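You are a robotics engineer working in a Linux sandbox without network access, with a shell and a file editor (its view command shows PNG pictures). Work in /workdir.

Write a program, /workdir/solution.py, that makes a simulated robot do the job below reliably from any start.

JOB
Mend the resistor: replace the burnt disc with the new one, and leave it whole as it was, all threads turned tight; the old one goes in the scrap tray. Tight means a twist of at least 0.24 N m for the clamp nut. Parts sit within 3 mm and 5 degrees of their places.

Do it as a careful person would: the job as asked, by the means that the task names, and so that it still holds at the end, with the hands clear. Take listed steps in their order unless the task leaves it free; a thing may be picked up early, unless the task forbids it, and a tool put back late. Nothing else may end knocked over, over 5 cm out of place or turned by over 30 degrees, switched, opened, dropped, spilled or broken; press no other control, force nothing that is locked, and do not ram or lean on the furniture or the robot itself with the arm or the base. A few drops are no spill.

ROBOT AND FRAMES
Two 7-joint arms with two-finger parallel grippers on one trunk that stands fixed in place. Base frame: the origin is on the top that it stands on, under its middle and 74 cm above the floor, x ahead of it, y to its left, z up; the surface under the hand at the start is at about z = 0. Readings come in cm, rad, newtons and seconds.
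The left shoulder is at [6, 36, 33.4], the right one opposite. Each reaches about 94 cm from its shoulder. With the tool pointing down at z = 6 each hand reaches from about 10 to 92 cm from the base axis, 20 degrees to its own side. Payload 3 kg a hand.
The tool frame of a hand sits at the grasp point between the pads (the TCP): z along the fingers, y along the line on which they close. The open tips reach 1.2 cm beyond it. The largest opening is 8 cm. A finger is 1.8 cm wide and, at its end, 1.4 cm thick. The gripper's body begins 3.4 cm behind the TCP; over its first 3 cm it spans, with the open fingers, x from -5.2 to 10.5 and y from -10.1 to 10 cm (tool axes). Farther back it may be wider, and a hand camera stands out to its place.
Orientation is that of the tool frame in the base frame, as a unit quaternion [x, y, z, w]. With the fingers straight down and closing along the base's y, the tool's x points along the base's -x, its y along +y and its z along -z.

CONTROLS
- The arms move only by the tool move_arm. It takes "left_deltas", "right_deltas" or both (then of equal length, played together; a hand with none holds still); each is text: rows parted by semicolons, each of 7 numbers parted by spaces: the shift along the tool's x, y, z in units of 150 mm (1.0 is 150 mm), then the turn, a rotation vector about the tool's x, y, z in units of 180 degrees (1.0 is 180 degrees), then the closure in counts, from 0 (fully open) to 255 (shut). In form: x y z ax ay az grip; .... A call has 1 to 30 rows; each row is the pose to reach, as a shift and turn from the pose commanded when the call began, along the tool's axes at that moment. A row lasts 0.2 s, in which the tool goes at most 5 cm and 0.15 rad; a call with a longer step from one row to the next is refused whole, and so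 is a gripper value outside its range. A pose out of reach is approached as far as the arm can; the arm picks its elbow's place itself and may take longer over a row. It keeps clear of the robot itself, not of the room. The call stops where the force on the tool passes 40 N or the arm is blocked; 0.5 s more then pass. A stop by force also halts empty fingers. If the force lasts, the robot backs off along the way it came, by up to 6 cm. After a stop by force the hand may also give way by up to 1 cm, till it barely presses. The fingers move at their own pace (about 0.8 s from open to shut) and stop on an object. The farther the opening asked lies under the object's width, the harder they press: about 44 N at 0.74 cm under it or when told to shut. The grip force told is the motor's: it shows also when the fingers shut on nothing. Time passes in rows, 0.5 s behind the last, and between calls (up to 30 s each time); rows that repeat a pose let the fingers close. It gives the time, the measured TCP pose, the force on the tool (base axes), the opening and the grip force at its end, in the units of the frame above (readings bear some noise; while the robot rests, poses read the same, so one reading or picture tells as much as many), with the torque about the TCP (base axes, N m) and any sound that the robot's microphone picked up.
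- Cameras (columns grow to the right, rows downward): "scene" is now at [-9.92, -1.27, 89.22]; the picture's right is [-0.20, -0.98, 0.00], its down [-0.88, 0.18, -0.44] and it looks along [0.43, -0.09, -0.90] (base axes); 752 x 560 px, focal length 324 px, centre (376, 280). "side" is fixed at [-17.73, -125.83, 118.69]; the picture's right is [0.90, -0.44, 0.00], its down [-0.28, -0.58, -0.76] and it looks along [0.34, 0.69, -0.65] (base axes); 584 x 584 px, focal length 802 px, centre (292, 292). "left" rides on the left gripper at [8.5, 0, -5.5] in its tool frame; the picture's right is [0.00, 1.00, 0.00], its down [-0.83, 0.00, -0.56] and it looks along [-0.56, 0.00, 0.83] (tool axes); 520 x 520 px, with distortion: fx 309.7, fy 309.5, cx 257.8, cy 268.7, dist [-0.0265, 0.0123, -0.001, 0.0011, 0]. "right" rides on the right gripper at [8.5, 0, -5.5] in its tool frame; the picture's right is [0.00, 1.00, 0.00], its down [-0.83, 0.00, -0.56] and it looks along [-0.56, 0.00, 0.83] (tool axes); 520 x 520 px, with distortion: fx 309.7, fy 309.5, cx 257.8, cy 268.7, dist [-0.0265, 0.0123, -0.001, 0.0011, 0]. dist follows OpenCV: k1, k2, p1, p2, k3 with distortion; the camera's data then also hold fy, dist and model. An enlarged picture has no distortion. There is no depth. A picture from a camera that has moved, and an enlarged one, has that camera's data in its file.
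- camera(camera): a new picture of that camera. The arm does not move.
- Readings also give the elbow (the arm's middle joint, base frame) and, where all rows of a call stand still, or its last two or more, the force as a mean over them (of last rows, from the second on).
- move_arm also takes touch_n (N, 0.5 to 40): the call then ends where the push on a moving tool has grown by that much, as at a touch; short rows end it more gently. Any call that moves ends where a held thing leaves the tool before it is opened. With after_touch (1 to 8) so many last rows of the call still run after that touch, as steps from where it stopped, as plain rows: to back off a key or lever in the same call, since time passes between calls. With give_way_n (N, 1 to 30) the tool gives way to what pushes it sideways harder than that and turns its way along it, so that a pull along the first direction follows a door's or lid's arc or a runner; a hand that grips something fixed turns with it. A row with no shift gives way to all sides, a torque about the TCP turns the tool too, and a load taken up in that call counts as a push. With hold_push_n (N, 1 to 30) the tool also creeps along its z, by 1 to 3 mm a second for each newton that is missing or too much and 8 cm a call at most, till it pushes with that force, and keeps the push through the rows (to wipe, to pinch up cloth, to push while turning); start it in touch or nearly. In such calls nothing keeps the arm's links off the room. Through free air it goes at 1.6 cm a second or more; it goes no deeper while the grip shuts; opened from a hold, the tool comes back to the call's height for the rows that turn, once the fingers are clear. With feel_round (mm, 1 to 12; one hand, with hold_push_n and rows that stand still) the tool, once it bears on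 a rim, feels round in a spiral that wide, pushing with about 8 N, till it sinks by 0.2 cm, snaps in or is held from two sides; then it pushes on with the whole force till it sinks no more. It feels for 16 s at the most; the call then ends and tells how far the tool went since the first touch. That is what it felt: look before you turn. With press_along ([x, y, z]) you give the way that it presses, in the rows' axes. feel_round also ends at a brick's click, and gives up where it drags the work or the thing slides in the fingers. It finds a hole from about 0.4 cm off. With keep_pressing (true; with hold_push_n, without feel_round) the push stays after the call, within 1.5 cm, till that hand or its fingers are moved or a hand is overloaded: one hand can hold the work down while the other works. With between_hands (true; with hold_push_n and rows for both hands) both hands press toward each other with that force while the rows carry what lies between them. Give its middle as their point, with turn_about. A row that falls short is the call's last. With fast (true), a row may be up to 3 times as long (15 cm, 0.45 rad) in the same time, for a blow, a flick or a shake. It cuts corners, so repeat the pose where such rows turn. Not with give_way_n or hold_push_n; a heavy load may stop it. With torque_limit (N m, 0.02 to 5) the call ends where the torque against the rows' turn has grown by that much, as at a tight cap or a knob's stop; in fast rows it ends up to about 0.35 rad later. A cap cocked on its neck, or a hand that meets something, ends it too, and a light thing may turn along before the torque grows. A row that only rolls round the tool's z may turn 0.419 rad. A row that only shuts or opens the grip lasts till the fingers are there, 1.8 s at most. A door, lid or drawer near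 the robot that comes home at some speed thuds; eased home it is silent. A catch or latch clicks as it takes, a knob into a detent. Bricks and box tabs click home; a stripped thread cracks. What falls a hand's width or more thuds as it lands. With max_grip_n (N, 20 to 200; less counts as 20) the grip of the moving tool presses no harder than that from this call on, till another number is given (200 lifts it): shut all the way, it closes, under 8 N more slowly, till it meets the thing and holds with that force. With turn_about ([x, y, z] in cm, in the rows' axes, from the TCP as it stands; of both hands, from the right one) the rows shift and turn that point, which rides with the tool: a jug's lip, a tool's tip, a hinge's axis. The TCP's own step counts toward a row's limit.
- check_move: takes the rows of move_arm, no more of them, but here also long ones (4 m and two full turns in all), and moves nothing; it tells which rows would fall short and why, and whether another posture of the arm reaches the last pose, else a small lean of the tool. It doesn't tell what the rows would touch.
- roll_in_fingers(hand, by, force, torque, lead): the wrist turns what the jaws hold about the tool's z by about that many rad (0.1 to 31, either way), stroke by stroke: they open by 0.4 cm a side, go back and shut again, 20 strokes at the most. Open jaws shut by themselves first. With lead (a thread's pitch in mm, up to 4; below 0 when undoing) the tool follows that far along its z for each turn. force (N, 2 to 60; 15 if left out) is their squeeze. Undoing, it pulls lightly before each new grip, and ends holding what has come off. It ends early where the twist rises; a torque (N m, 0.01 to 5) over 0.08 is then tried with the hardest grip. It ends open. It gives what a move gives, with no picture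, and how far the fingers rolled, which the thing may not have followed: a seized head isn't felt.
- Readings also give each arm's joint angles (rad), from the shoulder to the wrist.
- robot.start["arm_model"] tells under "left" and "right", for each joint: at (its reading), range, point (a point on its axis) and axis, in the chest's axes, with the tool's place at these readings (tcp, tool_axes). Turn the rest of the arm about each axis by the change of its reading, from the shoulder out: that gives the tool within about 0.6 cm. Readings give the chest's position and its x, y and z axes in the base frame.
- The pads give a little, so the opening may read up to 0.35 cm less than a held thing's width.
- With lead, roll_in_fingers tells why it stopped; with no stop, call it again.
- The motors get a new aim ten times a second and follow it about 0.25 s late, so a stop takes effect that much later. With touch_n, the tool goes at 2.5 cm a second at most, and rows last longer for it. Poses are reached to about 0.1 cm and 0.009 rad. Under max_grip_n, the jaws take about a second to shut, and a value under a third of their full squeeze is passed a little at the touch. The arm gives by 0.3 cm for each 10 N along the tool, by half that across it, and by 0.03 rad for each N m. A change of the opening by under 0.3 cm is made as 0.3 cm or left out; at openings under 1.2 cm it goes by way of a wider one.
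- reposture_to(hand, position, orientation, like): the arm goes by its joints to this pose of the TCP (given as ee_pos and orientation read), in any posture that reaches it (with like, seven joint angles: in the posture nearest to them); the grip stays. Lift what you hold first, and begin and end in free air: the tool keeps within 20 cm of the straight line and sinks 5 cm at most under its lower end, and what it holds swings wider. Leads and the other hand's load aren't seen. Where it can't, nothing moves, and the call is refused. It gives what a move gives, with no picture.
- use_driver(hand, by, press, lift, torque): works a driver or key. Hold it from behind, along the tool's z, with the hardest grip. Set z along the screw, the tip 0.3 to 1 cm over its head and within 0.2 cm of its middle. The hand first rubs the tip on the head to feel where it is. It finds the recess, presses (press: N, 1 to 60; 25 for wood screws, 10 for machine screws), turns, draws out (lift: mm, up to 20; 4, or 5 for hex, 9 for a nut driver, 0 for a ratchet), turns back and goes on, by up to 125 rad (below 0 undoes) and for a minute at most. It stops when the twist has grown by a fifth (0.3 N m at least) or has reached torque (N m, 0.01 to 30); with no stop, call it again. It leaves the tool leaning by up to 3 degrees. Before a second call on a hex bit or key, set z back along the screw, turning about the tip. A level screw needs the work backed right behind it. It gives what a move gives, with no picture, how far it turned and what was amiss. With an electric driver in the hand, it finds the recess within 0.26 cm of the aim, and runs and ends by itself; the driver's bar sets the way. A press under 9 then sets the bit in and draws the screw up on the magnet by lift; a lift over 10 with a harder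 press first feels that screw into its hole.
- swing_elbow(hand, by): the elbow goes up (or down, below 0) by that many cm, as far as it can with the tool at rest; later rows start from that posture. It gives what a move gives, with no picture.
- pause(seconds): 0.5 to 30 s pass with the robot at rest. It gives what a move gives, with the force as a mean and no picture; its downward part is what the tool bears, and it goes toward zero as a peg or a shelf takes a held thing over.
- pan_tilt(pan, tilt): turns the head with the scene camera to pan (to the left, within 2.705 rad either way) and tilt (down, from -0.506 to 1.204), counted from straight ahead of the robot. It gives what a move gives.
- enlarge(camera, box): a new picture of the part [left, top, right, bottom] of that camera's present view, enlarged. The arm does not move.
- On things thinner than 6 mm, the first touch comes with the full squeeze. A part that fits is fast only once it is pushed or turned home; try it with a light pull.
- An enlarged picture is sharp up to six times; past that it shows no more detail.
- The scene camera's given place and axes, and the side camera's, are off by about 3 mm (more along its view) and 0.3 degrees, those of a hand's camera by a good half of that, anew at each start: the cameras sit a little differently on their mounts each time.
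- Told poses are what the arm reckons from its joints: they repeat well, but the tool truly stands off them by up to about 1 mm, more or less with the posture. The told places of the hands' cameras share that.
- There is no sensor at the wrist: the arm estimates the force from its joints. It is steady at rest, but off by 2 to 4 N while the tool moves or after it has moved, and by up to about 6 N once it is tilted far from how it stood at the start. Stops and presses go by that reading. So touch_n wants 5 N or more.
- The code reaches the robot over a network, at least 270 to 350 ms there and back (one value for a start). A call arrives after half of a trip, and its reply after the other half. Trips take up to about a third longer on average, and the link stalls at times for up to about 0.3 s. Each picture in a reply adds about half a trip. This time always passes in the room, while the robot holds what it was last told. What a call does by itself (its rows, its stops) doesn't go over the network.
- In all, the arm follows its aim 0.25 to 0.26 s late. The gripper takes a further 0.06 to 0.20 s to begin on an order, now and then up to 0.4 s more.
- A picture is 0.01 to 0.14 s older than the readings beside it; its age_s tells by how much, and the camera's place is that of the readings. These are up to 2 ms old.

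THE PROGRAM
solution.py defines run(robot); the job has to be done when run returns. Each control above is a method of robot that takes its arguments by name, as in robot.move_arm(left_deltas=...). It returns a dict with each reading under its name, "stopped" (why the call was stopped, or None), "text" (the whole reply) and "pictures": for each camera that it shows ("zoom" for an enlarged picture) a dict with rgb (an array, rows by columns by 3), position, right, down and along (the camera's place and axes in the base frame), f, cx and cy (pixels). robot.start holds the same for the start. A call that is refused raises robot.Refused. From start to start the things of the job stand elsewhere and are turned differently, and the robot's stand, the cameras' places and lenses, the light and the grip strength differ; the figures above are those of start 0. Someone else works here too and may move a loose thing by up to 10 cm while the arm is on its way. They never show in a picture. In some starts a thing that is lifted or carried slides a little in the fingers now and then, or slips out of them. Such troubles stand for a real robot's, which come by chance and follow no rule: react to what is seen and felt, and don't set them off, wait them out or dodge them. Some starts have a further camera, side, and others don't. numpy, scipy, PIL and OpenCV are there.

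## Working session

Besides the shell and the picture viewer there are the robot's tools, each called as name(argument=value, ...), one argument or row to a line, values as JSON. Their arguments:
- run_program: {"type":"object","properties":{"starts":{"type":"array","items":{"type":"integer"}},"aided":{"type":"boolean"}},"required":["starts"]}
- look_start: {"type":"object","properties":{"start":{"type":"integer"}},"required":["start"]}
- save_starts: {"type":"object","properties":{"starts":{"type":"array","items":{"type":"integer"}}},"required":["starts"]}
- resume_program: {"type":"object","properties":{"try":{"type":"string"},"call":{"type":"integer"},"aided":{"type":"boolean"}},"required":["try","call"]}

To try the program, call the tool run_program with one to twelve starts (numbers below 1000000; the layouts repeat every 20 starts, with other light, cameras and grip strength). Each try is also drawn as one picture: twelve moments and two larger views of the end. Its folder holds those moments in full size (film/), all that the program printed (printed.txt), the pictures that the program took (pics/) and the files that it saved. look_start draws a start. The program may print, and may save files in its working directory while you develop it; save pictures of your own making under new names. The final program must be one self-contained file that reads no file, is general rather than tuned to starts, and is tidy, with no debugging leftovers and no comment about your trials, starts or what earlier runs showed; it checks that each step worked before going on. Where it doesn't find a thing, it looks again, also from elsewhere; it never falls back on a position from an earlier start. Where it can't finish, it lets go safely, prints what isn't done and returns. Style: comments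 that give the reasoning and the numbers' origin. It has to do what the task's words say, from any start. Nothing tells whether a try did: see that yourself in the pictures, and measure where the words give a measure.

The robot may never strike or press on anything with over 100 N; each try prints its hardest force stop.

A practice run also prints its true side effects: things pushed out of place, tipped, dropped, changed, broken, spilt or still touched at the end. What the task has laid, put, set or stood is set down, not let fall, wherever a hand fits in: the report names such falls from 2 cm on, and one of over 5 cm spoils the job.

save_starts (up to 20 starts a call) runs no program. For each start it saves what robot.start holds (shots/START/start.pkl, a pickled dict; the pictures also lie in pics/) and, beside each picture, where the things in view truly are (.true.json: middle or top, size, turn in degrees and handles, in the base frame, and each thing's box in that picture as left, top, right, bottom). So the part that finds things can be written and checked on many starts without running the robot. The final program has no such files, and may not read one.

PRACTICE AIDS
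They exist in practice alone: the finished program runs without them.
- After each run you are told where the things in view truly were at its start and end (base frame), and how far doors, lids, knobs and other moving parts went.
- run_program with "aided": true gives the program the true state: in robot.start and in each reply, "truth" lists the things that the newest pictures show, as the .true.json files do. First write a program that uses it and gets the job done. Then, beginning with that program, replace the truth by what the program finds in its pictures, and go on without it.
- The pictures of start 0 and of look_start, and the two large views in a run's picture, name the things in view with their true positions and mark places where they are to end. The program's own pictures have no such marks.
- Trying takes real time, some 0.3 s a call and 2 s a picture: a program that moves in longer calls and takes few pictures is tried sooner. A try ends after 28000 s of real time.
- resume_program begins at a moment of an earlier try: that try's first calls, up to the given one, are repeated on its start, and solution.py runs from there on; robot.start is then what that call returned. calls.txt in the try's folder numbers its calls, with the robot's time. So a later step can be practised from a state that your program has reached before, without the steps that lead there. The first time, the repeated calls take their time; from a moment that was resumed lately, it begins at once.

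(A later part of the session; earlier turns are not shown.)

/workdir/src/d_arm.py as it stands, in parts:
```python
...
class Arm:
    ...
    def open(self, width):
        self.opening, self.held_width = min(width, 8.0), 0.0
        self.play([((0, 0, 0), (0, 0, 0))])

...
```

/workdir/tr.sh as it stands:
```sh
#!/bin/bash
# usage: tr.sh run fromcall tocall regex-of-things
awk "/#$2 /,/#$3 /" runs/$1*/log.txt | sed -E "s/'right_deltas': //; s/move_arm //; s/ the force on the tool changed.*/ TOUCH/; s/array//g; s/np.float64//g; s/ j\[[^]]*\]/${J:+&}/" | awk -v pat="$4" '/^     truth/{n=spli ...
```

```bash
cd /workdir && echo == 2b; ./tr.sh 020_start2 200 230 "blue disc|fin"; echo == 4; ./tr.sh 020_start4 168 184 "fin"
```

```text
== 2b
  #200 enlarge {'camera': 'right', 'box': [184, 263, 334, 413]} 
        T; blue disc [26.0, -5.4, 6.1] -93.0 t0; cooling fin [26.0, -5.5, 7.9] -108.0 t0; cooling fin [25.9, -5.5, 11.5] -81.0 t0; blue disc [35.0, -17.4, 1.1] -60.0 t0
     fits [([26.011, -5.472, 0.004], (0.88)), ([25.386, -5.839, -0.0], (0.34))]
     refine [25.965, -5.46, -0.0] [0.0, 0.0, 1.0] 0.72
   rod [25.965, -5.46, 0.0]
#200 t=355
bring(top disc, rod)
pick_up(top disc, 0.0)
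  #201 check_move {'15 rows'} every row is in reach
  #202 358.5 {'9 rows'} p[35.16, -17.35, 9.23] F[0.5, 1.7, 0.9] Tz -0.04 w5.82  ['stops so far: 2, the hardest at 40 N']
locate(top disc)
  #203 enlarge {'camera': 'right', 'box': [166, 165, 349, 347]} 
     fits [([34.981, -17.45, 0.175], (0.98)), ([35.051, -17.438, 0.045], (0.98))]
   -> mat [ 34.98 -17.45   0.  ]
close_on(top disc, Pose(point=([ 34.98, -17.45,   2.15]), yaw=(10.82636711856766), lean=0.0))
  #204 360.2 {'1 rows'} p[34.92, -17.43, 9.15] F[3.9, 1.8, 0.1] Tz -0.01 w5.82  ['stops so far: 2, the hardest at 40 N']
  #205 364.2 {'2 rows', 'touch_n': 6.0} p[35.0, -17.42, 2.17] F[1.9, 0.0, 2.2] Tz -0.08 w5.82  ['stops so far: 2, the hardest at 40 N']
  #206 366.0 {'1 rows'} p[35.0, -17.44, 2.18] F[2.1, -0.1, 2.3] Tz -0.09 w4.26  ['stops so far: 2, the hardest at 40 N']
mount(top disc)
pose_at_rod(top disc, 12.2)
  #207 check_move {'15 rows'} every row is in reach
   pose_at_rod -> Pose(point=([25.96, -5.46, 14.35]), yaw=(10.82636711856766), lean=0.0)
  #208 369.4 {'10 rows'} p[27.72, -5.19, 22.51] F[1.9, -1.4, 0.4] Tz 0.08 w4.26  ['stops so far: 2, the hardest at 40 N']
        T; blue disc [26.0, -5.4, 6.1] -93.0 t0; cooling fin [26.0, -5.5, 7.9] -108.0 t0; cooling fin [25.9, -5.5, 11.5] -81.0 t0; blue disc [27.8, -5.2, 21.4] -60.0 t1
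measure_rod()
  #209 enlarge {'camera': 'right', 'box': [171, 114, 347, 290]} 
     fits [([25.95, -5.492, -0.006], (0.89)), ([25.324, -5.775, -0.001], (0.45))]
     refine [25.951, -5.502, -0.0] [0.0, 0.0, 1.0] 0.91
   rod [25.951, -5.502, 0.0]
measure_grip(top disc)
  #210 enlarge {'camera': 'right', 'box': [152, 268, 365, 481]} 
     fits [([27.65, -5.263, 20.491], (0.96)), ([27.736, -5.265, 20.421], (0.94))]
     refine [27.745, -5.257, 20.442] [-0.013, -0.003, 1.0] 0.98
   measure_grip -> (([ 0.09, -0.06,  2.02]), (-0.23921967571681754))
  #211 371.8 {'1 rows'} p[26.06, -5.46, 21.53] F[0.4, 1.5, 0.0] Tz 0.06 w4.26  ['stops so far: 2, the hardest at 40 N']
        T; blue disc [26.0, -5.4, 6.1] -93.0 t0; cooling fin [26.0, -5.5, 7.9] -108.0 t0; cooling fin [25.9, -5.5, 11.5] -81.0 t0; blue disc [26.1, -5.4, 20.5] -60.0 t1
  #212 372.8 {'1 rows'} p[26.05, -5.4, 19.57] F[0.0, 0.9, -0.6] Tz 0.06 w4.26  ['stops so far: 2, the hardest at 40 N']
        T; blue disc [26.0, -5.4, 6.1] -93.0 t0; cooling fin [26.0, -5.5, 7.9] -108.0 t0; cooling fin [25.9, -5.5, 11.5] -81.0 t0; blue disc [26.1, -5.4, 18.5] -60.0 t1
  #213 374.8 {'2 rows', 'touch_n': 8.0} p[26.08, -5.39, 17.65] F[-0.4, 0.0, -0.9] Tz -0.04 w4.26 stopped in row 1 (right hand): TOUCH
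        T; blue disc [26.0, -5.4, 6.1] -93.0 t0; cooling fin [26.0, -5.5, 7.9] -108.0 t0; cooling fin [25.9, -5.5, 11.5] -81.0 t0; blue disc [26.1, -5.4, 16.6] -61.0 t1
  #214 377.7 {'2 rows', 'touch_n': 12.0} p[25.98, -5.4, 22.62] F[-0.2, -0.5, -0.9] Tz 0.02 w4.26  ['stops so far: 2, the hardest at 40 N']
        T; blue disc [26.0, -5.4, 6.1] -93.0 t0; cooling fin [26.0, -5.5, 7.9] -108.0 t0; cooling fin [25.9, -5.5, 11.5] -81.0 t0; blue disc [26.0, -5.4, 21.6] -61.0 t2
PRINT Setback: the top disc did not go on the rod.
free_the_hand()
survey()
go_home()
  #215 check_move {'11 rows'} every row is in reach
  #216 381.9 {'15 rows'} p[36.15, -54.01, 43.89] F[-0.6, 2.0, -1.6] Tz 0.03 w4.26  ['stops so far: 2, the hardest at 40 N']
        T; blue disc [26.0, -5.4, 6.1] -93.0 t0; cooling fin [26.0, -5.5, 7.9] -108.0 t0; cooling fin [25.9, -5.5, 11.5] -81.0 t0; blue disc [36.2, -54.0, 42.9] -71.0 t2
  #217 382.9 reposture_to {'hand': 'right', 'position': [36.0, -54.0, 44.0], 'like': [0.024, -0.445, 0.031, 2.517, 0.016, 1.068, 0.044], 'orientation': [0.0, 1.0, 0.0, 6.123233995736766e-17]} p[36.0, -53.94, 44
        T; blue disc [26.0, -5.4, 6.1] -93.0 t0; cooling fin [26.0, -5.5, 7.9] -108.0 t0; cooling fin [25.9, -5.5, 11.5] -81.0 t0; blue disc [36.1, -53.9, 43.0] -71.0 t2
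  #218 enlarge {'camera': 'scene', 'box': [91, 103, 555, 449]} 
    Solid(centre=([26.3, -5.7,  0. ]), yaw=(0.0), size=(10.0, 13.0, 1.0), radius=0.0, hollow=False) Solid(centre=([ 29.2, -34.7,   0. ]), yaw=(-5.0), size=(12.0, 13.0, 3.0), radius=0.0, hollow=True) Solid(centr
#218 t=383
bring(top disc, rod)
mount(top disc)
pose_at_rod(top disc, 12.2)
  #219 check_move {'15 rows'} every row is in reach
   pose_at_rod -> Pose(point=([25.95, -5.5 , 14.35]), yaw=(-4.191860892019022), lean=0.0)
  #220 389.3 {'14 rows'} p[27.92, -5.67, 22.5] F[1.0, -0.2, -0.3] Tz 0.04 w4.26  ['stops so far: 2, the hardest at 40 N']
        T; blue disc [26.0, -5.4, 6.1] -93.0 t0; cooling fin [26.0, -5.5, 7.9] -108.0 t0; cooling fin [25.9, -5.5, 11.5] -81.0 t0; blue disc [28.0, -5.7, 21.4] -76.0 t2
measure_rod()
  #221 enlarge {'camera': 'right', 'box': [170, 112, 346, 288]} 
        T; blue disc [26.0, -5.4, 6.1] -93.0 t0; cooling fin [26.0, -5.5, 7.9] -108.0 t0; cooling fin [25.9, -5.5, 11.5] -81.0 t0; blue disc [28.0, -5.7, 21.5] -76.0 t2
     fits [([25.959, -5.465, -0.006], (0.81)), ([24.783, -5.955, 0.001], (0.45))]
     refine [25.961, -5.466, -0.0] [0.0, 0.0, 1.0] 0.9
   rod [25.961, -5.466, 0.0]
measure_grip(top disc)
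  #222 enlarge {'camera': 'right', 'box': [152, 268, 365, 481]} 
     fits [([27.94, -5.669, 20.387], (0.86)), ([27.892, -5.663, 20.463], (0.83))]
     refine [27.906, -5.672, 20.423] [0.033, -0.003, 0.999] 0.96
   measure_grip -> (([ 0.01, -0.01,  2.08]), (-1.68184148157001))
  #223 391.7 {'1 rows'} p[25.98, -5.47, 21.69] F[0.1, 1.5, 0.5] Tz -0.13 w4.26  ['stops so far: 2, the hardest at 40 N']
        T; blue disc [26.0, -5.4, 6.1] -93.0 t0; cooling fin [26.0, -5.5, 7.9] -108.0 t0; cooling fin [25.9, -5.5, 11.5] -81.0 t0; blue disc [26.0, -5.5, 20.7] -76.0 t0
  #224 392.8 {'1 rows'} p[25.86, -5.47, 19.56] F[-1.7, 0.1, 0.3] Tz 0.15 w4.26  ['stops so far: 2, the hardest at 40 N']
        T; blue disc [26.0, -5.4, 6.1] -93.0 t0; cooling fin [26.0, -5.5, 7.9] -108.0 t0; cooling fin [25.9, -5.5, 11.5] -81.0 t0; blue disc [25.9, -5.5, 18.5] -76.0 t0
  #225 393.8 {'1 rows'} p[25.97, -5.5, 19.55] F[-1.2, -0.4, 0.1] Tz 0.22 w4.26  ['stops so far: 2, the hardest at 40 N']
        T; blue disc [26.0, -5.4, 6.1] -93.0 t0; cooling fin [26.0, -5.5, 7.9] -108.0 t0; cooling fin [25.9, -5.5, 11.5] -81.0 t0; blue disc [26.0, -5.5, 18.5] -76.0 t0
  #226 394.9 {'1 rows'} p[25.96, -5.41, 19.63] F[-0.1, -0.1, 0.2] Tz 0.21 w4.26  ['stops so far: 2, the hardest at 40 N']
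        T; blue disc [26.0, -5.4, 6.1] -93.0 t0; cooling fin [26.0, -5.5, 7.9] -108.0 t0; cooling fin [25.9, -5.5, 11.5] -81.0 t0; blue disc [26.0, -5.4, 18.6] -76.0 t0
  #227 396.0 {'1 rows'} p[25.9, -5.44, 19.58] F[1.4, 0.2, -0.4] Tz 0.12 w4.26  ['stops so far: 2, the hardest at 40 N']
        T; blue disc [26.0, -5.4, 6.1] -93.0 t0; cooling fin [26.0, -5.5, 7.9] -108.0 t0; cooling fin [25.9, -5.5, 11.5] -81.0 t0; blue disc [26.0, -5.4, 18.5] -76.0 t0
  #228 399.3 {'2 rows', 'touch_n': 8.0} p[25.89, -5.41, 14.33] F[1.7, 2.2, 1.5] Tz 0.1 w4.26 stopped in row 2 (right hand): TOUCH
        T; blue disc [26.0, -5.4, 6.1] -93.0 t0; cooling fin [26.0, -5.5, 7.9] -108.0 t0; cooling fin [25.9, -5.5, 11.5] -81.0 t0; blue disc [26.0, -5.4, 13.3] -76.0 t0
  #229 400.6 {'1 rows'} p[25.89, -5.41, 14.33] F[1.7, 2.2, 2.1] Tz 0.07 w5.85  ['stops so far: 2, the hardest at 40 N']
  #230 401.8 {'2 rows'} p[25.83, -5.51, 22.48] F[0.1, 0.8, -0.6] Tz 0.09 w5.85  ['stops so far: 2, the hardest at 40 N']
== 4
  #168 enlarge {'camera': 'right', 'box': [168, 168, 350, 350]} 
        T; cooling fin [31.0, -0.5, 7.9] -90.0 t0; cooling fin [31.0, -0.6, 11.5] 15.0 t0
     fits [([39.952, -15.56, -0.051], (0.99)), ([39.96, -15.558, -0.065], (0.99))]
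   -> mat [ 39.95 -15.56   0.  ]
close_on(top disc, Pose(point=([ 39.95, -15.56,   2.15]), yaw=(8.785485884531177), lean=0.0))
  #169 314.3 {'1 rows'} p[40.01, -15.58, 9.19] F[0.3, -3.1, -2.0] Tz 0.01 w5.75  
  #170 317.9 {'2 rows', 'touch_n': 6.0} p[39.96, -15.55, 2.16] F[1.0, -2.5, -0.4] Tz 0.09 w5.75  
  #171 319.7 {'1 rows'} p[39.96, -15.55, 2.17] F[0.9, -2.4, -0.3] Tz 0.08 w4.3  
mount(top disc)
pose_at_rod(top disc, 12.2)
  #172 check_move {'15 rows'} every row is in reach
   pose_at_rod -> Pose(point=([31.05, -0.51, 14.35]), yaw=(8.785485884531177), lean=0.0)
  #173 322.0 {'10 rows'} p[39.95, -15.54, 20.93] F[0.6, -2.5, -0.9] Tz -0.04 w0.0 stopped in row 5 (right hand): the held thing left the tool; the commanded pose is now the measured one ['heard: thud']
PRINT Setback: the part slipped out of the fingers.
free_the_hand()
  #174 323.8 {'1 rows'} p[39.96, -15.54, 20.93] F[0.5, -2.5, -0.5] Tz -0.02 w6.85  
survey()
go_home()
  #175 check_move {'11 rows'} every row is in reach
  #176 327.4 {'12 rows'} p[35.94, -54.05, 43.93] F[-1.0, -1.2, -0.7] Tz -0.01 w6.85  
  #177 328.8 reposture_to {'hand': 'right', 'position': [36.0, -54.0, 44.0], 'like': [0.093, -0.127, 0.101, 2.119, 0.014, 1.15, 0.187], 'orientation': [0.0, 1.0, 0.0, 6.123233995736766e-17]} p[35.98, -53.97, 43
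  #178 enlarge {'camera': 'scene', 'box': [162, 128, 548, 415]} 
    Solid(centre=([31.3, -0.5,  0. ]), yaw=(0.0), size=(10.0, 13.0, 1.0), radius=0.0, hollow=False) Solid(centre=([ 33.3, -30.5,   0. ]), yaw=(-90.0), size=(12.0, 13.0, 3.0), radius=0.0, hollow=True) Solid(cent
#178 t=329
bring(top disc, rod)
search(top disc)
go_home()
  #179 check_move {'11 rows'} every row is in reach
  #180 332.6 {'3 rows'} p[35.99, -53.97, 44.01] F[0.5, -2.9, -0.5] Tz 0.0 w6.85  
  #181 333.7 reposture_to {'hand': 'right', 'position': [36.0, -54.0, 44.0], 'like': [0.093, -0.127, 0.101, 2.119, 0.014, 1.15, 0.187], 'orientation': [0.0, 1.0, 0.0, 6.123233995736766e-17]} p[35.99, -53.97, 44
  #182 enlarge {'camera': 'scene', 'box': [336, 207, 461, 300]} 
     fits [([38.525, -13.426, 0.717], (0.78)), ([38.632, -13.455, 0.525], (0.78))]
   -> mat [ 38.53 -13.43   0.72]
pick_up(top disc, 0.0)
  #183 check_move {'15 rows'} every row is in reach
  #184 339.1 {'15 rows'} p[38.52, -13.41, 9.87] F[1.3, -4.5, -0.7] Tz 0.1 w5.85  
```

```bash
cd /workdir && echo == 7; ./tr.sh 020_start7 163 204 "fin|new"
```

```text
== 7
  #163 287.8 {'3 rows'} p[25.98, -0.57, 22.55] F[1.9, -1.1, 0.2] Tz -0.15 w5.83  
        T; cooling fin [26.0, -0.5, 7.9] -90.0 t0; new disc [26.0, -0.5, 9.7] -25.0 t0; cooling fin [34.9, 11.6, 0.7] -90.0 t0
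measure_rod()
  #164 enlarge {'camera': 'right', 'box': [188, 265, 329, 405]} 
     fits [([26.02, -0.518, 0.0], (0.85)), ([25.691, -1.13, 0.0], (0.24))]
     refine [26.02, -0.478, -0.0] [0.0, 0.0, 1.0] 0.76
   rod [26.02, -0.478, 0.0]
#164 t=288
bring(upper fin, rod)
pick_up(upper fin, 37.0)
  #165 check_move {'15 rows'} every row is in reach
  #166 292.9 {'15 rows'} p[34.84, 11.63, 8.57] F[0.9, -0.7, 1.7] Tz 0.02 w6.82  
locate(upper fin)
  #167 enlarge {'camera': 'right', 'box': [162, 253, 351, 441]} 
     fits [([34.962, 11.572, -0.033], (0.99)), ([34.958, 11.575, -0.057], (0.98))]
   -> mat [34.96 11.57  0.  ]
close_on(upper fin, Pose(point=([34.96, 11.57,  1.65]), yaw=(134.5944966778338), lean=37.0))
  #168 294.8 {'1 rows'} p[34.98, 11.6, 8.61] F[0.8, -0.4, 1.8] Tz -0.05 w6.82  
  #169 298.4 {'2 rows', 'touch_n': 6.0} p[34.97, 11.54, 1.65] F[0.8, 0.4, 2.3] Tz -0.1 w6.82  
  #170 300.2 {'1 rows'} p[34.96, 11.52, 1.6] F[0.3, 1.0, 2.1] Tz -0.07 w5.16  
        T; cooling fin [26.0, -0.5, 7.9] -90.0 t0; new disc [26.0, -0.5, 9.7] -25.0 t0; cooling fin [34.9, 11.5, 0.7] -91.0 t0
mount(upper fin)
pose_at_rod(upper fin, 10.8)
  #171 check_move {'15 rows'} every row is in reach
   pose_at_rod -> Pose(point=([26.02, -0.48, 12.45]), yaw=(134.5944966778338), lean=37.0)
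  #172 303.6 {'10 rows'} p[21.05, 4.59, 22.56] F[1.2, -1.0, -0.8] Tz -0.05 w5.16  
        T; cooling fin [26.0, -0.5, 7.9] -90.0 t0; new disc [26.0, -0.5, 9.7] -25.0 t0; cooling fin [21.0, 4.6, 21.7] -91.0 t0
measure_rod()
  #173 enlarge {'camera': 'right', 'box': [188, 167, 327, 305]} 
     fits [([26.163, -0.58, -0.002], (0.54)), ([25.865, -0.54, -0.001], (0.48))]
PRINT Setback: the stack is not where or as it should be.
free_the_hand()
survey()
go_home()
  #174 check_move {'11 rows'} every row is in reach
  #175 309.4 {'20 rows'} p[35.96, -54.04, 43.96] F[0.9, 0.0, 0.5] Tz 0.24 w5.16  
        T; cooling fin [26.0, -0.5, 7.9] -90.0 t0; new disc [26.0, -0.5, 9.7] -25.0 t0; cooling fin [36.0, -54.0, 43.1] 135.0 t0
  #176 312.7 reposture_to {'hand': 'right', 'position': [36.0, -54.0, 44.0], 'like': [0.073, -0.501, 0.093, 2.342, 0.045, 1.299, 0.143], 'orientation': [0.0, 0.9483236552061992, 0.0, -0.31730465640509214]} p[35
  #177 enlarge {'camera': 'scene', 'box': [113, 75, 600, 437]} 
    Solid(centre=([26. , -0.5,  0. ]), yaw=(-1.0), size=(10.0, 13.0, 1.0), radius=0.0, hollow=False) Solid(centre=([ 27.5, -28.5,   0. ]), yaw=(-91.0), size=(12.0, 13.0, 3.0), radius=0.0, hollow=True) Solid(cen
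#177 t=313
bring(upper fin, rod)
mount(upper fin)
pose_at_rod(upper fin, 10.8)
  #178 check_move {'15 rows'} every row is in reach
   pose_at_rod -> Pose(point=([26.02, -0.48, 12.45]), yaw=(-0.4055033221661901), lean=37.0)
  #179 319.2 {'15 rows'} p[33.05, -0.63, 22.31] F[0.6, -1.0, 2.3] Tz 0.19 w5.16  
        T; cooling fin [26.0, -0.5, 7.9] -90.0 t0; new disc [26.0, -0.5, 9.7] -25.0 t0; cooling fin [33.0, -0.6, 21.4] 134.0 t0
measure_rod()
  #180 enlarge {'camera': 'right', 'box': [189, 167, 329, 306]} 
        T; cooling fin [26.0, -0.5, 7.9] -90.0 t0; new disc [26.0, -0.5, 9.7] -25.0 t0; cooling fin [33.1, -0.6, 21.4] 134.0 t1
     fits [([25.923, -0.485, 0.001], (0.74)), ([26.104, -0.5, 0.001], (0.57))]
     refine [25.915, -0.485, -0.0] [0.0, 0.0, 1.0] 0.74
   rod [25.915, -0.485, 0.0]
measure_grip(upper fin)
  #181 enlarge {'camera': 'right', 'box': [137, 272, 380, 515]} 
     fits [([33.188, -0.6, 20.672], (0.96)), ([33.19, -0.6, 20.666], (0.96))]
     refine [33.178, -0.601, 20.688] [0.009, -0.0, 1.0] 0.96
   measure_grip -> (([-1.1 ,  0.04,  1.22]), (37.19453405986535))
  #182 321.7 {'2 rows'} p[25.81, -0.6, 21.22] F[1.6, -0.9, 0.6] Tz 0.05 w5.16  
        T; cooling fin [26.0, -0.5, 7.9] -90.0 t0; new disc [26.0, -0.5, 9.7] -25.0 t0; cooling fin [25.8, -0.6, 20.3] 135.0 t0
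  #183 322.8 {'1 rows'} p[25.76, -0.44, 19.24] F[1.4, -1.7, 1.3] Tz 0.03 w5.16  
        T; cooling fin [26.0, -0.5, 7.9] -90.0 t0; new disc [26.0, -0.5, 9.7] -25.0 t0; cooling fin [25.8, -0.4, 18.3] 135.0 t1
  #184 323.9 {'1 rows'} p[25.86, -0.44, 19.09] F[1.7, -0.3, 0.9] Tz 0.18 w5.16  
        T; cooling fin [26.0, -0.5, 7.9] -90.0 t0; new disc [26.0, -0.5, 9.7] -25.0 t0; cooling fin [25.9, -0.4, 18.2] 135.0 t0
  #185 325.0 {'1 rows'} p[25.84, -0.56, 19.11] F[0.5, 0.3, 1.1] Tz 0.15 w5.16  
        T; cooling fin [26.0, -0.5, 7.9] -90.0 t0; new disc [26.0, -0.5, 9.7] -25.0 t0; cooling fin [25.8, -0.6, 18.2] 134.0 t1
  #186 326.1 {'1 rows'} p[25.71, -0.54, 19.18] F[0.4, 0.2, 0.0] Tz 0.09 w5.16  
        T; cooling fin [26.0, -0.5, 7.9] -90.0 t0; new disc [26.0, -0.5, 9.7] -25.0 t0; cooling fin [25.7, -0.5, 18.3] 135.0 t0
  #187 327.5 {'2 rows', 'touch_n': 8.0} p[25.75, -0.51, 18.66] F[1.2, -1.0, -0.5] Tz 0.02 w5.16 stopped in row 1 (right hand): TOUCH
        T; cooling fin [26.0, -0.5, 7.9] -90.0 t0; new disc [26.0, -0.5, 9.7] -25.0 t0; cooling fin [25.7, -0.5, 17.8] 135.0 t0
  #188 329.9 {'1 rows', 'touch_n': 12.0} p[25.71, -0.52, 22.46] F[0.3, -0.9, 1.2] Tz -0.01 w5.16  
        T; cooling fin [26.0, -0.5, 7.9] -90.0 t0; new disc [26.0, -0.5, 9.7] -25.0 t0; cooling fin [25.7, -0.5, 21.5] 134.0 t0
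PRINT Setback: the upper fin did not go on the rod.
free_the_hand()
survey()
go_home()
  #189 check_move {'11 rows'} every row is in reach
  #190 334.4 {'16 rows'} p[35.9, -54.07, 43.92] F[1.8, -0.4, 0.4] Tz 0.07 w5.16  
        T; cooling fin [26.0, -0.5, 7.9] -90.0 t0; new disc [26.0, -0.5, 9.7] -25.0 t0; cooling fin [35.9, -54.1, 43.0] 135.0 t0
  #191 335.7 reposture_to {'hand': 'right', 'position': [36.0, -54.0, 44.0], 'like': [0.073, -0.501, 0.093, 2.342, 0.045, 1.299, 0.143], 'orientation': [0.0, 0.9483236552061992, 0.0, -0.31730465640509214]} p[36
        T; cooling fin [26.0, -0.5, 7.9] -90.0 t0; new disc [26.0, -0.5, 9.7] -25.0 t0; cooling fin [36.1, -53.9, 43.1] 135.0 t0
  #192 enlarge {'camera': 'scene', 'box': [113, 75, 600, 437]} 
        T; cooling fin [26.0, -0.5, 7.9] -90.0 t0; new disc [26.0, -0.5, 9.7] -25.0 t0; cooling fin [36.0, -54.0, 43.1] 135.0 t0
    Solid(centre=([26. , -0.5,  0. ]), yaw=(-1.0), size=(10.0, 13.0, 1.0), radius=0.0, hollow=False) Solid(centre=([ 27.5, -28.5,   0. ]), yaw=(-91.0), size=(12.0, 13.0, 3.0), radius=0.0, hollow=True) Solid(cen
#192 t=336
bring(upper fin, rod)
mount(upper fin)
pose_at_rod(upper fin, 10.8)
  #193 check_move {'15 rows'} every row is in reach
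   pose_at_rod -> Pose(point=([25.91, -0.48, 12.45]), yaw=(-0.2809505297316761), lean=37.0)
  #194 342.1 {'15 rows'} p[32.8, -0.56, 22.46] F[-0.2, -1.9, 0.8] Tz -0.05 w5.16  
        T; cooling fin [26.0, -0.5, 7.9] -90.0 t0; new disc [26.0, -0.5, 9.7] -25.0 t0; cooling fin [32.8, -0.5, 21.6] 135.0 t0
measure_rod()
  #195 enlarge {'camera': 'right', 'box': [189, 169, 328, 308]} 
        T; cooling fin [26.0, -0.5, 7.9] -90.0 t0; new disc [26.0, -0.5, 9.7] -25.0 t0; cooling fin [32.8, -0.6, 21.6] 135.0 t0
     fits [([26.022, -0.527, -0.001], (0.86)), ([25.84, -0.519, 0.0], (0.49))]
     refine [26.029, -0.507, -0.0] [0.0, 0.0, 1.0] 0.93
   rod [26.029, -0.507, 0.0]
measure_grip(upper fin)
  #196 enlarge {'camera': 'right', 'box': [137, 272, 380, 515]} 
     fits [([32.925, -0.58, 20.83], (0.97)), ([32.927, -0.58, 20.825], (0.97))]
     refine [32.918, -0.58, 20.841] [0.006, -0.0, 1.0] 0.95
   measure_grip -> (([-1.09, -0.02,  1.22]), (37.196039489597354))
  #197 344.7 {'2 rows'} p[25.9, -0.54, 21.22] F[1.2, 0.2, 1.2] Tz 0.15 w5.16  
        T; cooling fin [26.0, -0.5, 7.9] -90.0 t0; new disc [26.0, -0.5, 9.7] -25.0 t0; cooling fin [25.9, -0.5, 20.3] 135.0 t0
  #198 345.7 {'1 rows'} p[25.98, -0.45, 19.16] F[1.1, -1.1, 1.3] Tz 0.05 w5.16  
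        T; cooling fin [26.0, -0.5, 7.9] -90.0 t0; new disc [26.0, -0.5, 9.7] -25.0 t0; cooling fin [26.0, -0.5, 18.3] 135.0 t0
  #199 346.9 {'1 rows'} p[25.97, -0.45, 19.13] F[1.1, -0.7, 1.3] Tz 0.08 w5.16  
        T; cooling fin [26.0, -0.5, 7.9] -90.0 t0; new disc [26.0, -0.5, 9.7] -25.0 t0; cooling fin [26.0, -0.5, 18.2] 135.0 t0
  #200 347.9 {'1 rows'} p[25.85, -0.46, 19.11] F[1.4, -0.6, 0.6] Tz 0.08 w5.16  
        T; cooling fin [26.0, -0.5, 7.9] -90.0 t0; new disc [26.0, -0.5, 9.7] -25.0 t0; cooling fin [25.8, -0.5, 18.2] 135.0 t0
  #201 349.0 {'1 rows'} p[25.86, -0.45, 19.11] F[1.3, -0.6, 0.6] Tz 0.08 w5.16  
        T; cooling fin [26.0, -0.5, 7.9] -90.0 t0; new disc [26.0, -0.5, 9.7] -25.0 t0; cooling fin [25.9, -0.4, 18.2] 135.0 t0
  #202 353.0 {'2 rows', 'touch_n': 8.0} p[25.94, -0.53, 12.41] F[0.3, -1.3, 1.5] Tz 0.07 w5.16 stopped in row 2 (right hand): TOUCH
        T; cooling fin [26.0, -0.5, 7.9] -90.0 t0; new disc [26.0, -0.5, 9.7] -25.0 t0; cooling fin [25.9, -0.5, 11.5] 135.0 t0
  #203 354.3 {'1 rows'} p[25.94, -0.53, 12.4] F[0.3, -1.6, 1.8] Tz 0.08 w6.86  
  #204 355.7 {'3 rows'} p[25.9, -0.51, 22.48] F[0.3, -1.2, 1.7] Tz -0.03 w6.86  
```

```bash
cd /workdir && for r in 1 2 4 7; do echo == $r; n=$(grep -c "^  #" runs/020_start$r/log.txt); ./tr.sh 020_start$r $((n-17)) 9999 "nut|blue disc .* 6\.[0-9]\]" | grep -v "go_home\|check_move\|reposture" | sed -E "s/\['stops so far.*//; s/'torque_limit': 0.5/TL/; s/'hold_push_n': 20.0/PUSH/; s/ \(right hand\)//" | cut -c1-190; done
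```

```text
== 1
  #272 542.9 {'29 rows', TL, PUSH} p[31.01, -10.48, 17.2] F[-1.0, -2.5, 4.1] Tz -0.15 w3.18 stopped in row 27: the torque grew by the amount asked; the commanded pos
        T; blue disc [31.0, -10.5, 6.1] -88.0 t0; clamp nut [31.0, -10.4, 16.5] 161.0 t0
  #273 544.7 {'1 rows'} p[31.0, -10.47, 17.2] F[1.9, 0.7, -1.9] Tz 0.07 w3.18  
  #274 548.1 {'8 rows'} p[30.99, -10.51, 17.29] F[0.8, 0.6, 0.8] Tz 0.09 w4.2  
  #275 549.1 {'1 rows'} p[31.04, -10.38, 17.33] F[0.9, -0.8, -0.2] Tz 0.05 w4.2  
  #276 550.9 {'1 rows'} p[31.03, -10.38, 17.33] F[0.8, 0.5, 0.0] Tz 0.01 w3.22  
  #277 556.6 {'29 rows', TL, PUSH} p[30.93, -10.42, 16.96] F[-3.8, 1.2, 3.3] Tz -0.06 w3.18 stopped in row 15: the torque grew by the amount asked; the commanded pos
        T; blue disc [30.8, -10.4, 6.1] -88.0 t0; clamp nut [30.8, -10.4, 16.5] 121.0 t0
  #278 558.4 {'1 rows'} p[30.93, -10.42, 16.96] F[0.3, 2.1, -0.6] Tz 0.12 w3.18  
  #279 561.2 {'5 rows'} p[31.0, -10.36, 17.03] F[-2.1, 0.0, 0.2] Tz -0.01 w4.17  
  #280 562.3 {'1 rows'} p[30.99, -10.41, 17.31] F[-1.3, -0.5, 0.3] Tz -0.06 w4.17  
  #281 563.6 {'1 rows'} p[30.91, -10.33, 17.31] F[-4.4, 4.6, 1.2] Tz -0.01 w3.18  
        T; blue disc [30.8, -10.4, 6.1] -88.0 t0; clamp nut [30.9, -10.4, 16.5] 121.0 t0
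  #282 564.9 {'29 rows', TL, PUSH} p[30.9, -10.37, 17.3] F[-1.9, -3.7, 3.1] Tz -0.39 w3.18 stopped in row 3: the torque grew by the amount asked; the commanded pose 
        T; blue disc [30.8, -10.4, 6.1] -85.0 t0; clamp nut [30.8, -10.4, 16.5] 120.0 t0
  #283 565.9 {'1 rows'} p[30.91, -10.34, 17.3] F[1.2, -1.7, -2.1] Tz 0.17 w3.18  
  #284 567.2 {'1 rows'} p[30.93, -10.33, 17.38] F[-0.1, -1.0, -0.4] Tz 0.02 w4.69  
  #285 568.5 {'2 rows'} p[30.92, -10.37, 22.53] F[-0.9, 0.5, -0.5] Tz -0.01 w4.69  
shows_on_rod(Kind(radius=1.66, height=1.9, drums=((1.0, 0.0, 0.5), (1.66, 0.5, 1.9)), rings=((1.66, 0.5), (1.66, 1.9), (0.41, 1.9)), colour='dark', hold=1.65), 15.6)
  #286 enlarge {'camera': 'right', 'box': [157, 168, 364, 375]} 
     fits [([30.905, -10.365, 15.599], (0.95)), ([30.985, -10.27, 15.768], (0.93))]
   shows_on_rod -> True
  #288 570.5 {'1 rows', 'touch_n': 6.0} p[30.91, -10.36, 22.48] F[-0.9, 0.8, -0.6] Tz 0.03 w4.69  
PRINT The resistor is mended, and the burnt disc is in the scrap tray.
PRINT end
== 2
  #290 534.4 {'1 rows'} p[26.01, -5.45, 17.38] F[1.6, 1.4, 2.4] Tz -0.01 w3.27  
        T; blue disc [26.0, -5.4, 6.1] -93.0 t0; clamp nut [26.0, -5.5, 16.6] 103.0 t0
  #291 538.4 {'8 rows', TL} p[26.03, -5.44, 17.31] F[1.1, 0.7, 0.8] Tz 0.02 w3.27  
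        T; blue disc [26.0, -5.4, 6.1] -93.0 t0; clamp nut [26.0, -5.5, 16.6] -56.0 t0
  #292 541.8 {'8 rows'} p[26.03, -5.46, 17.34] F[-0.3, 1.9, 1.8] Tz 0.07 w4.26  
  #293 542.9 {'1 rows'} p[26.02, -5.47, 17.33] F[0.6, 1.2, 2.8] Tz 0.08 w4.26  
  #294 544.9 {'1 rows'} p[26.02, -5.45, 17.34] F[0.2, 1.4, 3.1] Tz 0.08 w3.24  
        T; blue disc [26.0, -5.4, 6.1] -93.0 t0; clamp nut [26.0, -5.5, 16.6] -55.0 t0
  #295 552.2 {'29 rows', TL, PUSH} p[25.97, -5.49, 17.2] F[-2.9, -3.3, 4.7] Tz 0.03 w3.18 stopped in row 29: the torque grew by the amount asked; the commanded pose 
        T; blue disc [26.0, -5.4, 6.1] -93.0 t0; clamp nut [26.0, -5.4, 16.5] 160.0 t0
  #296 553.5 {'1 rows'} p[25.95, -5.49, 17.2] F[1.2, 2.0, 1.2] Tz -0.07 w3.18  
        T; blue disc [26.0, -5.4, 6.1] -93.0 t0; clamp nut [25.9, -5.4, 16.5] 160.0 t0
  #297 556.2 {'8 rows'} p[25.98, -5.44, 17.33] F[-1.1, -1.3, 1.5] Tz -0.06 w4.2  
  #298 557.2 {'1 rows'} p[26.08, -5.46, 17.26] F[-1.9, 0.0, 1.7] Tz -0.01 w4.2  
  #299 558.5 {'1 rows'} p[25.95, -5.41, 17.23] F[-2.8, -0.8, 1.4] Tz -0.16 w3.24  
  #300 560.3 {'29 rows', TL, PUSH} p[26.0, -5.42, 17.16] F[-0.5, 0.3, 0.8] Tz -0.34 w3.18 stopped in row 5: the torque grew by the amount asked; the commanded pose i
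        T; blue disc [25.9, -5.5, 6.1] -91.0 t0; clamp nut [25.9, -5.5, 16.5] 154.0 t0
  #301 561.3 {'1 rows'} p[26.01, -5.41, 17.16] F[1.1, -0.6, 0.7] Tz 0.11 w3.18  
        T; blue disc [25.9, -5.5, 6.1] -91.0 t0; clamp nut [25.9, -5.5, 16.5] 155.0 t0
  #302 562.6 {'1 rows'} p[26.03, -5.37, 17.18] F[0.7, 2.0, 0.5] Tz 0.05 w4.68  
        T; blue disc [26.0, -5.5, 6.1] -91.0 t0; clamp nut [25.9, -5.5, 16.5] 155.0 t0
  #303 563.9 {'2 rows'} p[25.99, -5.36, 22.49] F[0.0, 0.2, 0.0] Tz -0.06 w4.68  
shows_on_rod(Kind(radius=1.66, height=1.9, drums=((1.0, 0.0, 0.5), (1.66, 0.5, 1.9)), rings=((1.66, 0.5), (1.66, 1.9), (0.41, 1.9)), colour='dark', hold=1.65), 15.6)
  #304 enlarge {'camera': 'right', 'box': [157, 171, 363, 376]} 
     fits [([25.939, -5.436, 15.632], (0.97)), ([26.018, -5.363, 15.777], (0.95))]
   shows_on_rod -> True
  #306 566.0 {'1 rows', 'touch_n': 6.0} p[25.99, -5.36, 22.48] F[-0.4, 0.2, 0.2] Tz -0.05 w4.68  
PRINT The resistor is mended, and the burnt disc is in the scrap tray.
PRINT end
== 4
  #265 504.7 {'29 rows', TL, PUSH} p[31.04, -0.58, 17.12] F[-1.3, -13.6, 20.5] Tz 0.63 w3.2  
        T; blue disc [31.0, -0.5, 6.1] -91.0 t0; clamp nut [31.0, -0.5, 16.5] 150.0 t0
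  #266 505.8 {'1 rows'} p[31.03, -0.58, 17.12] F[3.8, -7.3, 4.2] Tz 0.37 w3.2  
  #267 509.7 {'8 rows'} p[31.0, -0.48, 16.91] F[0.4, -3.5, -2.3] Tz 0.01 w4.2  
  #268 510.7 {'1 rows'} p[31.01, -0.51, 17.21] F[-0.2, -1.5, -2.5] Tz 0.04 w4.2  
  #269 512.5 {'1 rows'} p[31.04, -0.53, 17.2] F[1.8, 0.3, -2.8] Tz 0.0 w3.3  
  #270 514.4 {'29 rows', TL, PUSH} p[31.18, -0.44, 16.96] F[-1.5, -2.5, -0.9] Tz -0.09 w3.2 stopped in row 6: the torque grew by the amount asked; the commanded pose
        T; blue disc [31.0, -0.6, 6.1] -88.0 t0; clamp nut [31.0, -0.6, 16.5] 146.0 t0
  #271 515.5 {'1 rows'} p[31.18, -0.43, 16.96] F[0.3, -1.8, -1.8] Tz -0.08 w3.2  
        T; blue disc [31.0, -0.6, 6.1] -88.0 t0; clamp nut [31.0, -0.6, 16.5] 147.0 t0
  #272 517.8 {'2 rows'} p[31.21, -0.41, 16.96] F[-1.3, -2.1, -0.7] Tz -0.02 w4.2  
        T; blue disc [31.0, -0.5, 6.1] -88.0 t0; clamp nut [31.0, -0.6, 16.5] 147.0 t0
  #273 519.0 {'1 rows'} p[30.99, -0.45, 17.25] F[1.0, -2.5, -2.0] Tz 0.12 w4.2  
  #274 520.8 {'1 rows'} p[31.05, -0.51, 17.27] F[6.0, -3.1, -1.7] Tz -0.01 w3.33  
  #275 523.3 {'29 rows', TL, PUSH} p[31.22, -0.44, 16.97] F[0.4, -0.3, 0.0] Tz -0.23 w3.2 stopped in row 7: the torque grew by the amount asked; the commanded pose i
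        T; blue disc [31.0, -0.6, 6.1] -86.0 t0; clamp nut [31.0, -0.6, 16.5] 143.0 t0
  #276 524.3 {'1 rows'} p[31.22, -0.43, 16.97] F[-1.7, -2.0, -0.6] Tz 0.16 w3.2  
  #277 525.6 {'1 rows'} p[31.23, -0.42, 16.97] F[-0.3, -2.2, -1.7] Tz 0.03 w4.7  
  #278 526.8 {'2 rows'} p[31.19, -0.38, 22.49] F[1.4, -2.0, -2.1] Tz -0.04 w4.7  
shows_on_rod(Kind(radius=1.66, height=1.9, drums=((1.0, 0.0, 0.5), (1.66, 0.5, 1.9)), rings=((1.66, 0.5), (1.66, 1.9), (0.41, 1.9)), colour='dark', hold=1.65), 15.6)
  #279 enlarge {'camera': 'right', 'box': [156, 174, 360, 378]} 
     fits [([31.072, -0.516, 15.726], (0.92)), ([30.993, -0.573, 15.584], (0.91))]
   shows_on_rod -> True
  #281 528.8 {'1 rows', 'touch_n': 6.0} p[31.21, -0.37, 22.48] F[1.6, -1.8, -2.8] Tz -0.04 w4.7  
PRINT The resistor is mended, and the burnt disc is in the scrap tray.
PRINT end
== 7
  #285 519.9 {'1 rows'} p[26.14, -0.48, 17.29] F[3.0, -1.0, 3.6] Tz -0.1 w3.29  
        T; blue disc [26.1, -0.5, 6.1] -94.0 t0; clamp nut [26.1, -0.5, 16.6] 180.0 t0
  #286 522.5 {'8 rows', TL} p[26.12, -0.47, 17.24] F[3.9, 0.6, 1.7] Tz 0.0 w3.26  
        T; blue disc [26.1, -0.5, 6.1] -94.0 t0; clamp nut [26.1, -0.5, 16.6] 21.0 t0
  #287 525.1 {'8 rows'} p[26.05, -0.47, 17.32] F[0.4, -0.1, 1.8] Tz -0.23 w4.27  
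  #288 526.2 {'1 rows'} p[26.07, -0.46, 17.27] F[1.4, -0.2, 0.9] Tz -0.23 w4.27  
  #289 528.0 {'1 rows'} p[26.13, -0.5, 17.28] F[3.6, -1.0, 1.6] Tz -0.21 w3.22  
        T; blue disc [26.1, -0.5, 6.1] -94.0 t0; clamp nut [26.1, -0.5, 16.6] 22.0 t0
  #290 535.4 {'29 rows', TL, PUSH} p[26.13, -0.52, 17.2] F[0.3, -2.0, 3.7] Tz -0.06 w3.17 stopped in row 26: the torque grew by the amount asked; the commanded pose 
        T; blue disc [26.1, -0.5, 6.1] -94.0 t0; clamp nut [26.1, -0.5, 16.5] -112.0 t0
  #291 536.5 {'1 rows'} p[26.13, -0.52, 17.2] F[2.1, 2.3, 1.1] Tz -0.11 w3.17  
  #292 539.2 {'8 rows'} p[26.13, -0.55, 17.3] F[0.7, -1.6, 1.4] Tz -0.12 w4.18  
  #293 540.3 {'1 rows'} p[26.05, -0.45, 17.3] F[1.2, -1.6, 2.2] Tz -0.07 w4.18  
  #294 542.0 {'1 rows'} p[26.12, -0.47, 17.27] F[5.0, -1.2, 1.9] Tz 0.05 w3.24  
  #295 544.8 {'29 rows', TL, PUSH} p[26.12, -0.48, 17.26] F[1.3, 0.6, 1.2] Tz 0.11 w3.22 stopped in row 6: the torque grew by the amount asked; the commanded pose is
        T; blue disc [26.1, -0.5, 6.1] -94.0 t0; clamp nut [26.1, -0.5, 16.5] -138.0 t0
  #296 545.9 {'1 rows'} p[26.12, -0.48, 17.26] F[1.0, -2.6, 3.0] Tz 0.37 w3.22  
  #297 547.2 {'1 rows'} p[26.12, -0.48, 17.26] F[1.0, -0.2, 1.0] Tz 0.12 w4.73  
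  #298 548.4 {'2 rows'} p[26.09, -0.51, 22.59] F[0.9, 1.2, 0.8] Tz -0.27 w4.73  
shows_on_rod(Kind(radius=1.66, height=1.9, drums=((1.0, 0.0, 0.5), (1.66, 0.5, 1.9)), rings=((1.66, 0.5), (1.66, 1.9), (0.41, 1.9)), colour='dark', hold=1.65), 15.6)
  #299 enlarge {'camera': 'right', 'box': [155, 170, 359, 375]} 
     fits [([26.123, -0.495, 15.588], (0.99)), ([26.176, -0.452, 15.702], (0.99))]
   shows_on_rod -> True
  #301 550.6 {'1 rows', 'touch_n': 6.0} p[26.09, -0.51, 22.55] F[1.0, 1.1, 1.1] Tz -0.25 w4.73  
PRINT The resistor is mended, and the burnt disc is in the scrap tray.
PRINT endawk: warning: escape sequence `\.' treated as plain `.'
awk: warning: escape sequence `\]' treated as plain `]'
awk: warning: escape sequence `\.' treated as plain `.'
awk: warning: escape sequence `\]' treated as plain `]'
awk: warning: escape sequence `\.' treated as plain `.'
awk: warning: escape sequence `\]' treated as plain `]'
awk: warning: escape sequence `\.' treated as plain `.'
awk: warning: escape sequence `\]' treated as plain `]'
```

```bash
cd /workdir && cat > pk.py <<'EOF'
import sys,pickle,numpy as np
from PIL import Image
out,size,cols=sys.argv[1],int(sys.argv[2]),int(sys.argv[3]); fs=sys.argv[4:]
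ims=[Image.fromarray(np.asarray(pickle.load(open(f,'rb'))['pic']['rgb'],np.uint8)) for f in fs]
ims=[im.resize((size,int(size*im.height/im.width))) for im in ims]
rows=(len(ims)+cols-1)//cols
M=Image.new('RGB',(size*cols,size*rows))
for i,im in enumerate(ims): M.paste(im,(size*(i%cols),size*(i//cols)))
M.save(out)
EOF
python3 pk.py /tmp/a.png 500 3 runs/020_start7/p173.pkl runs/020_start7/p180.pkl runs/020_start7/p195.pkl
```

```text
(no output)
```

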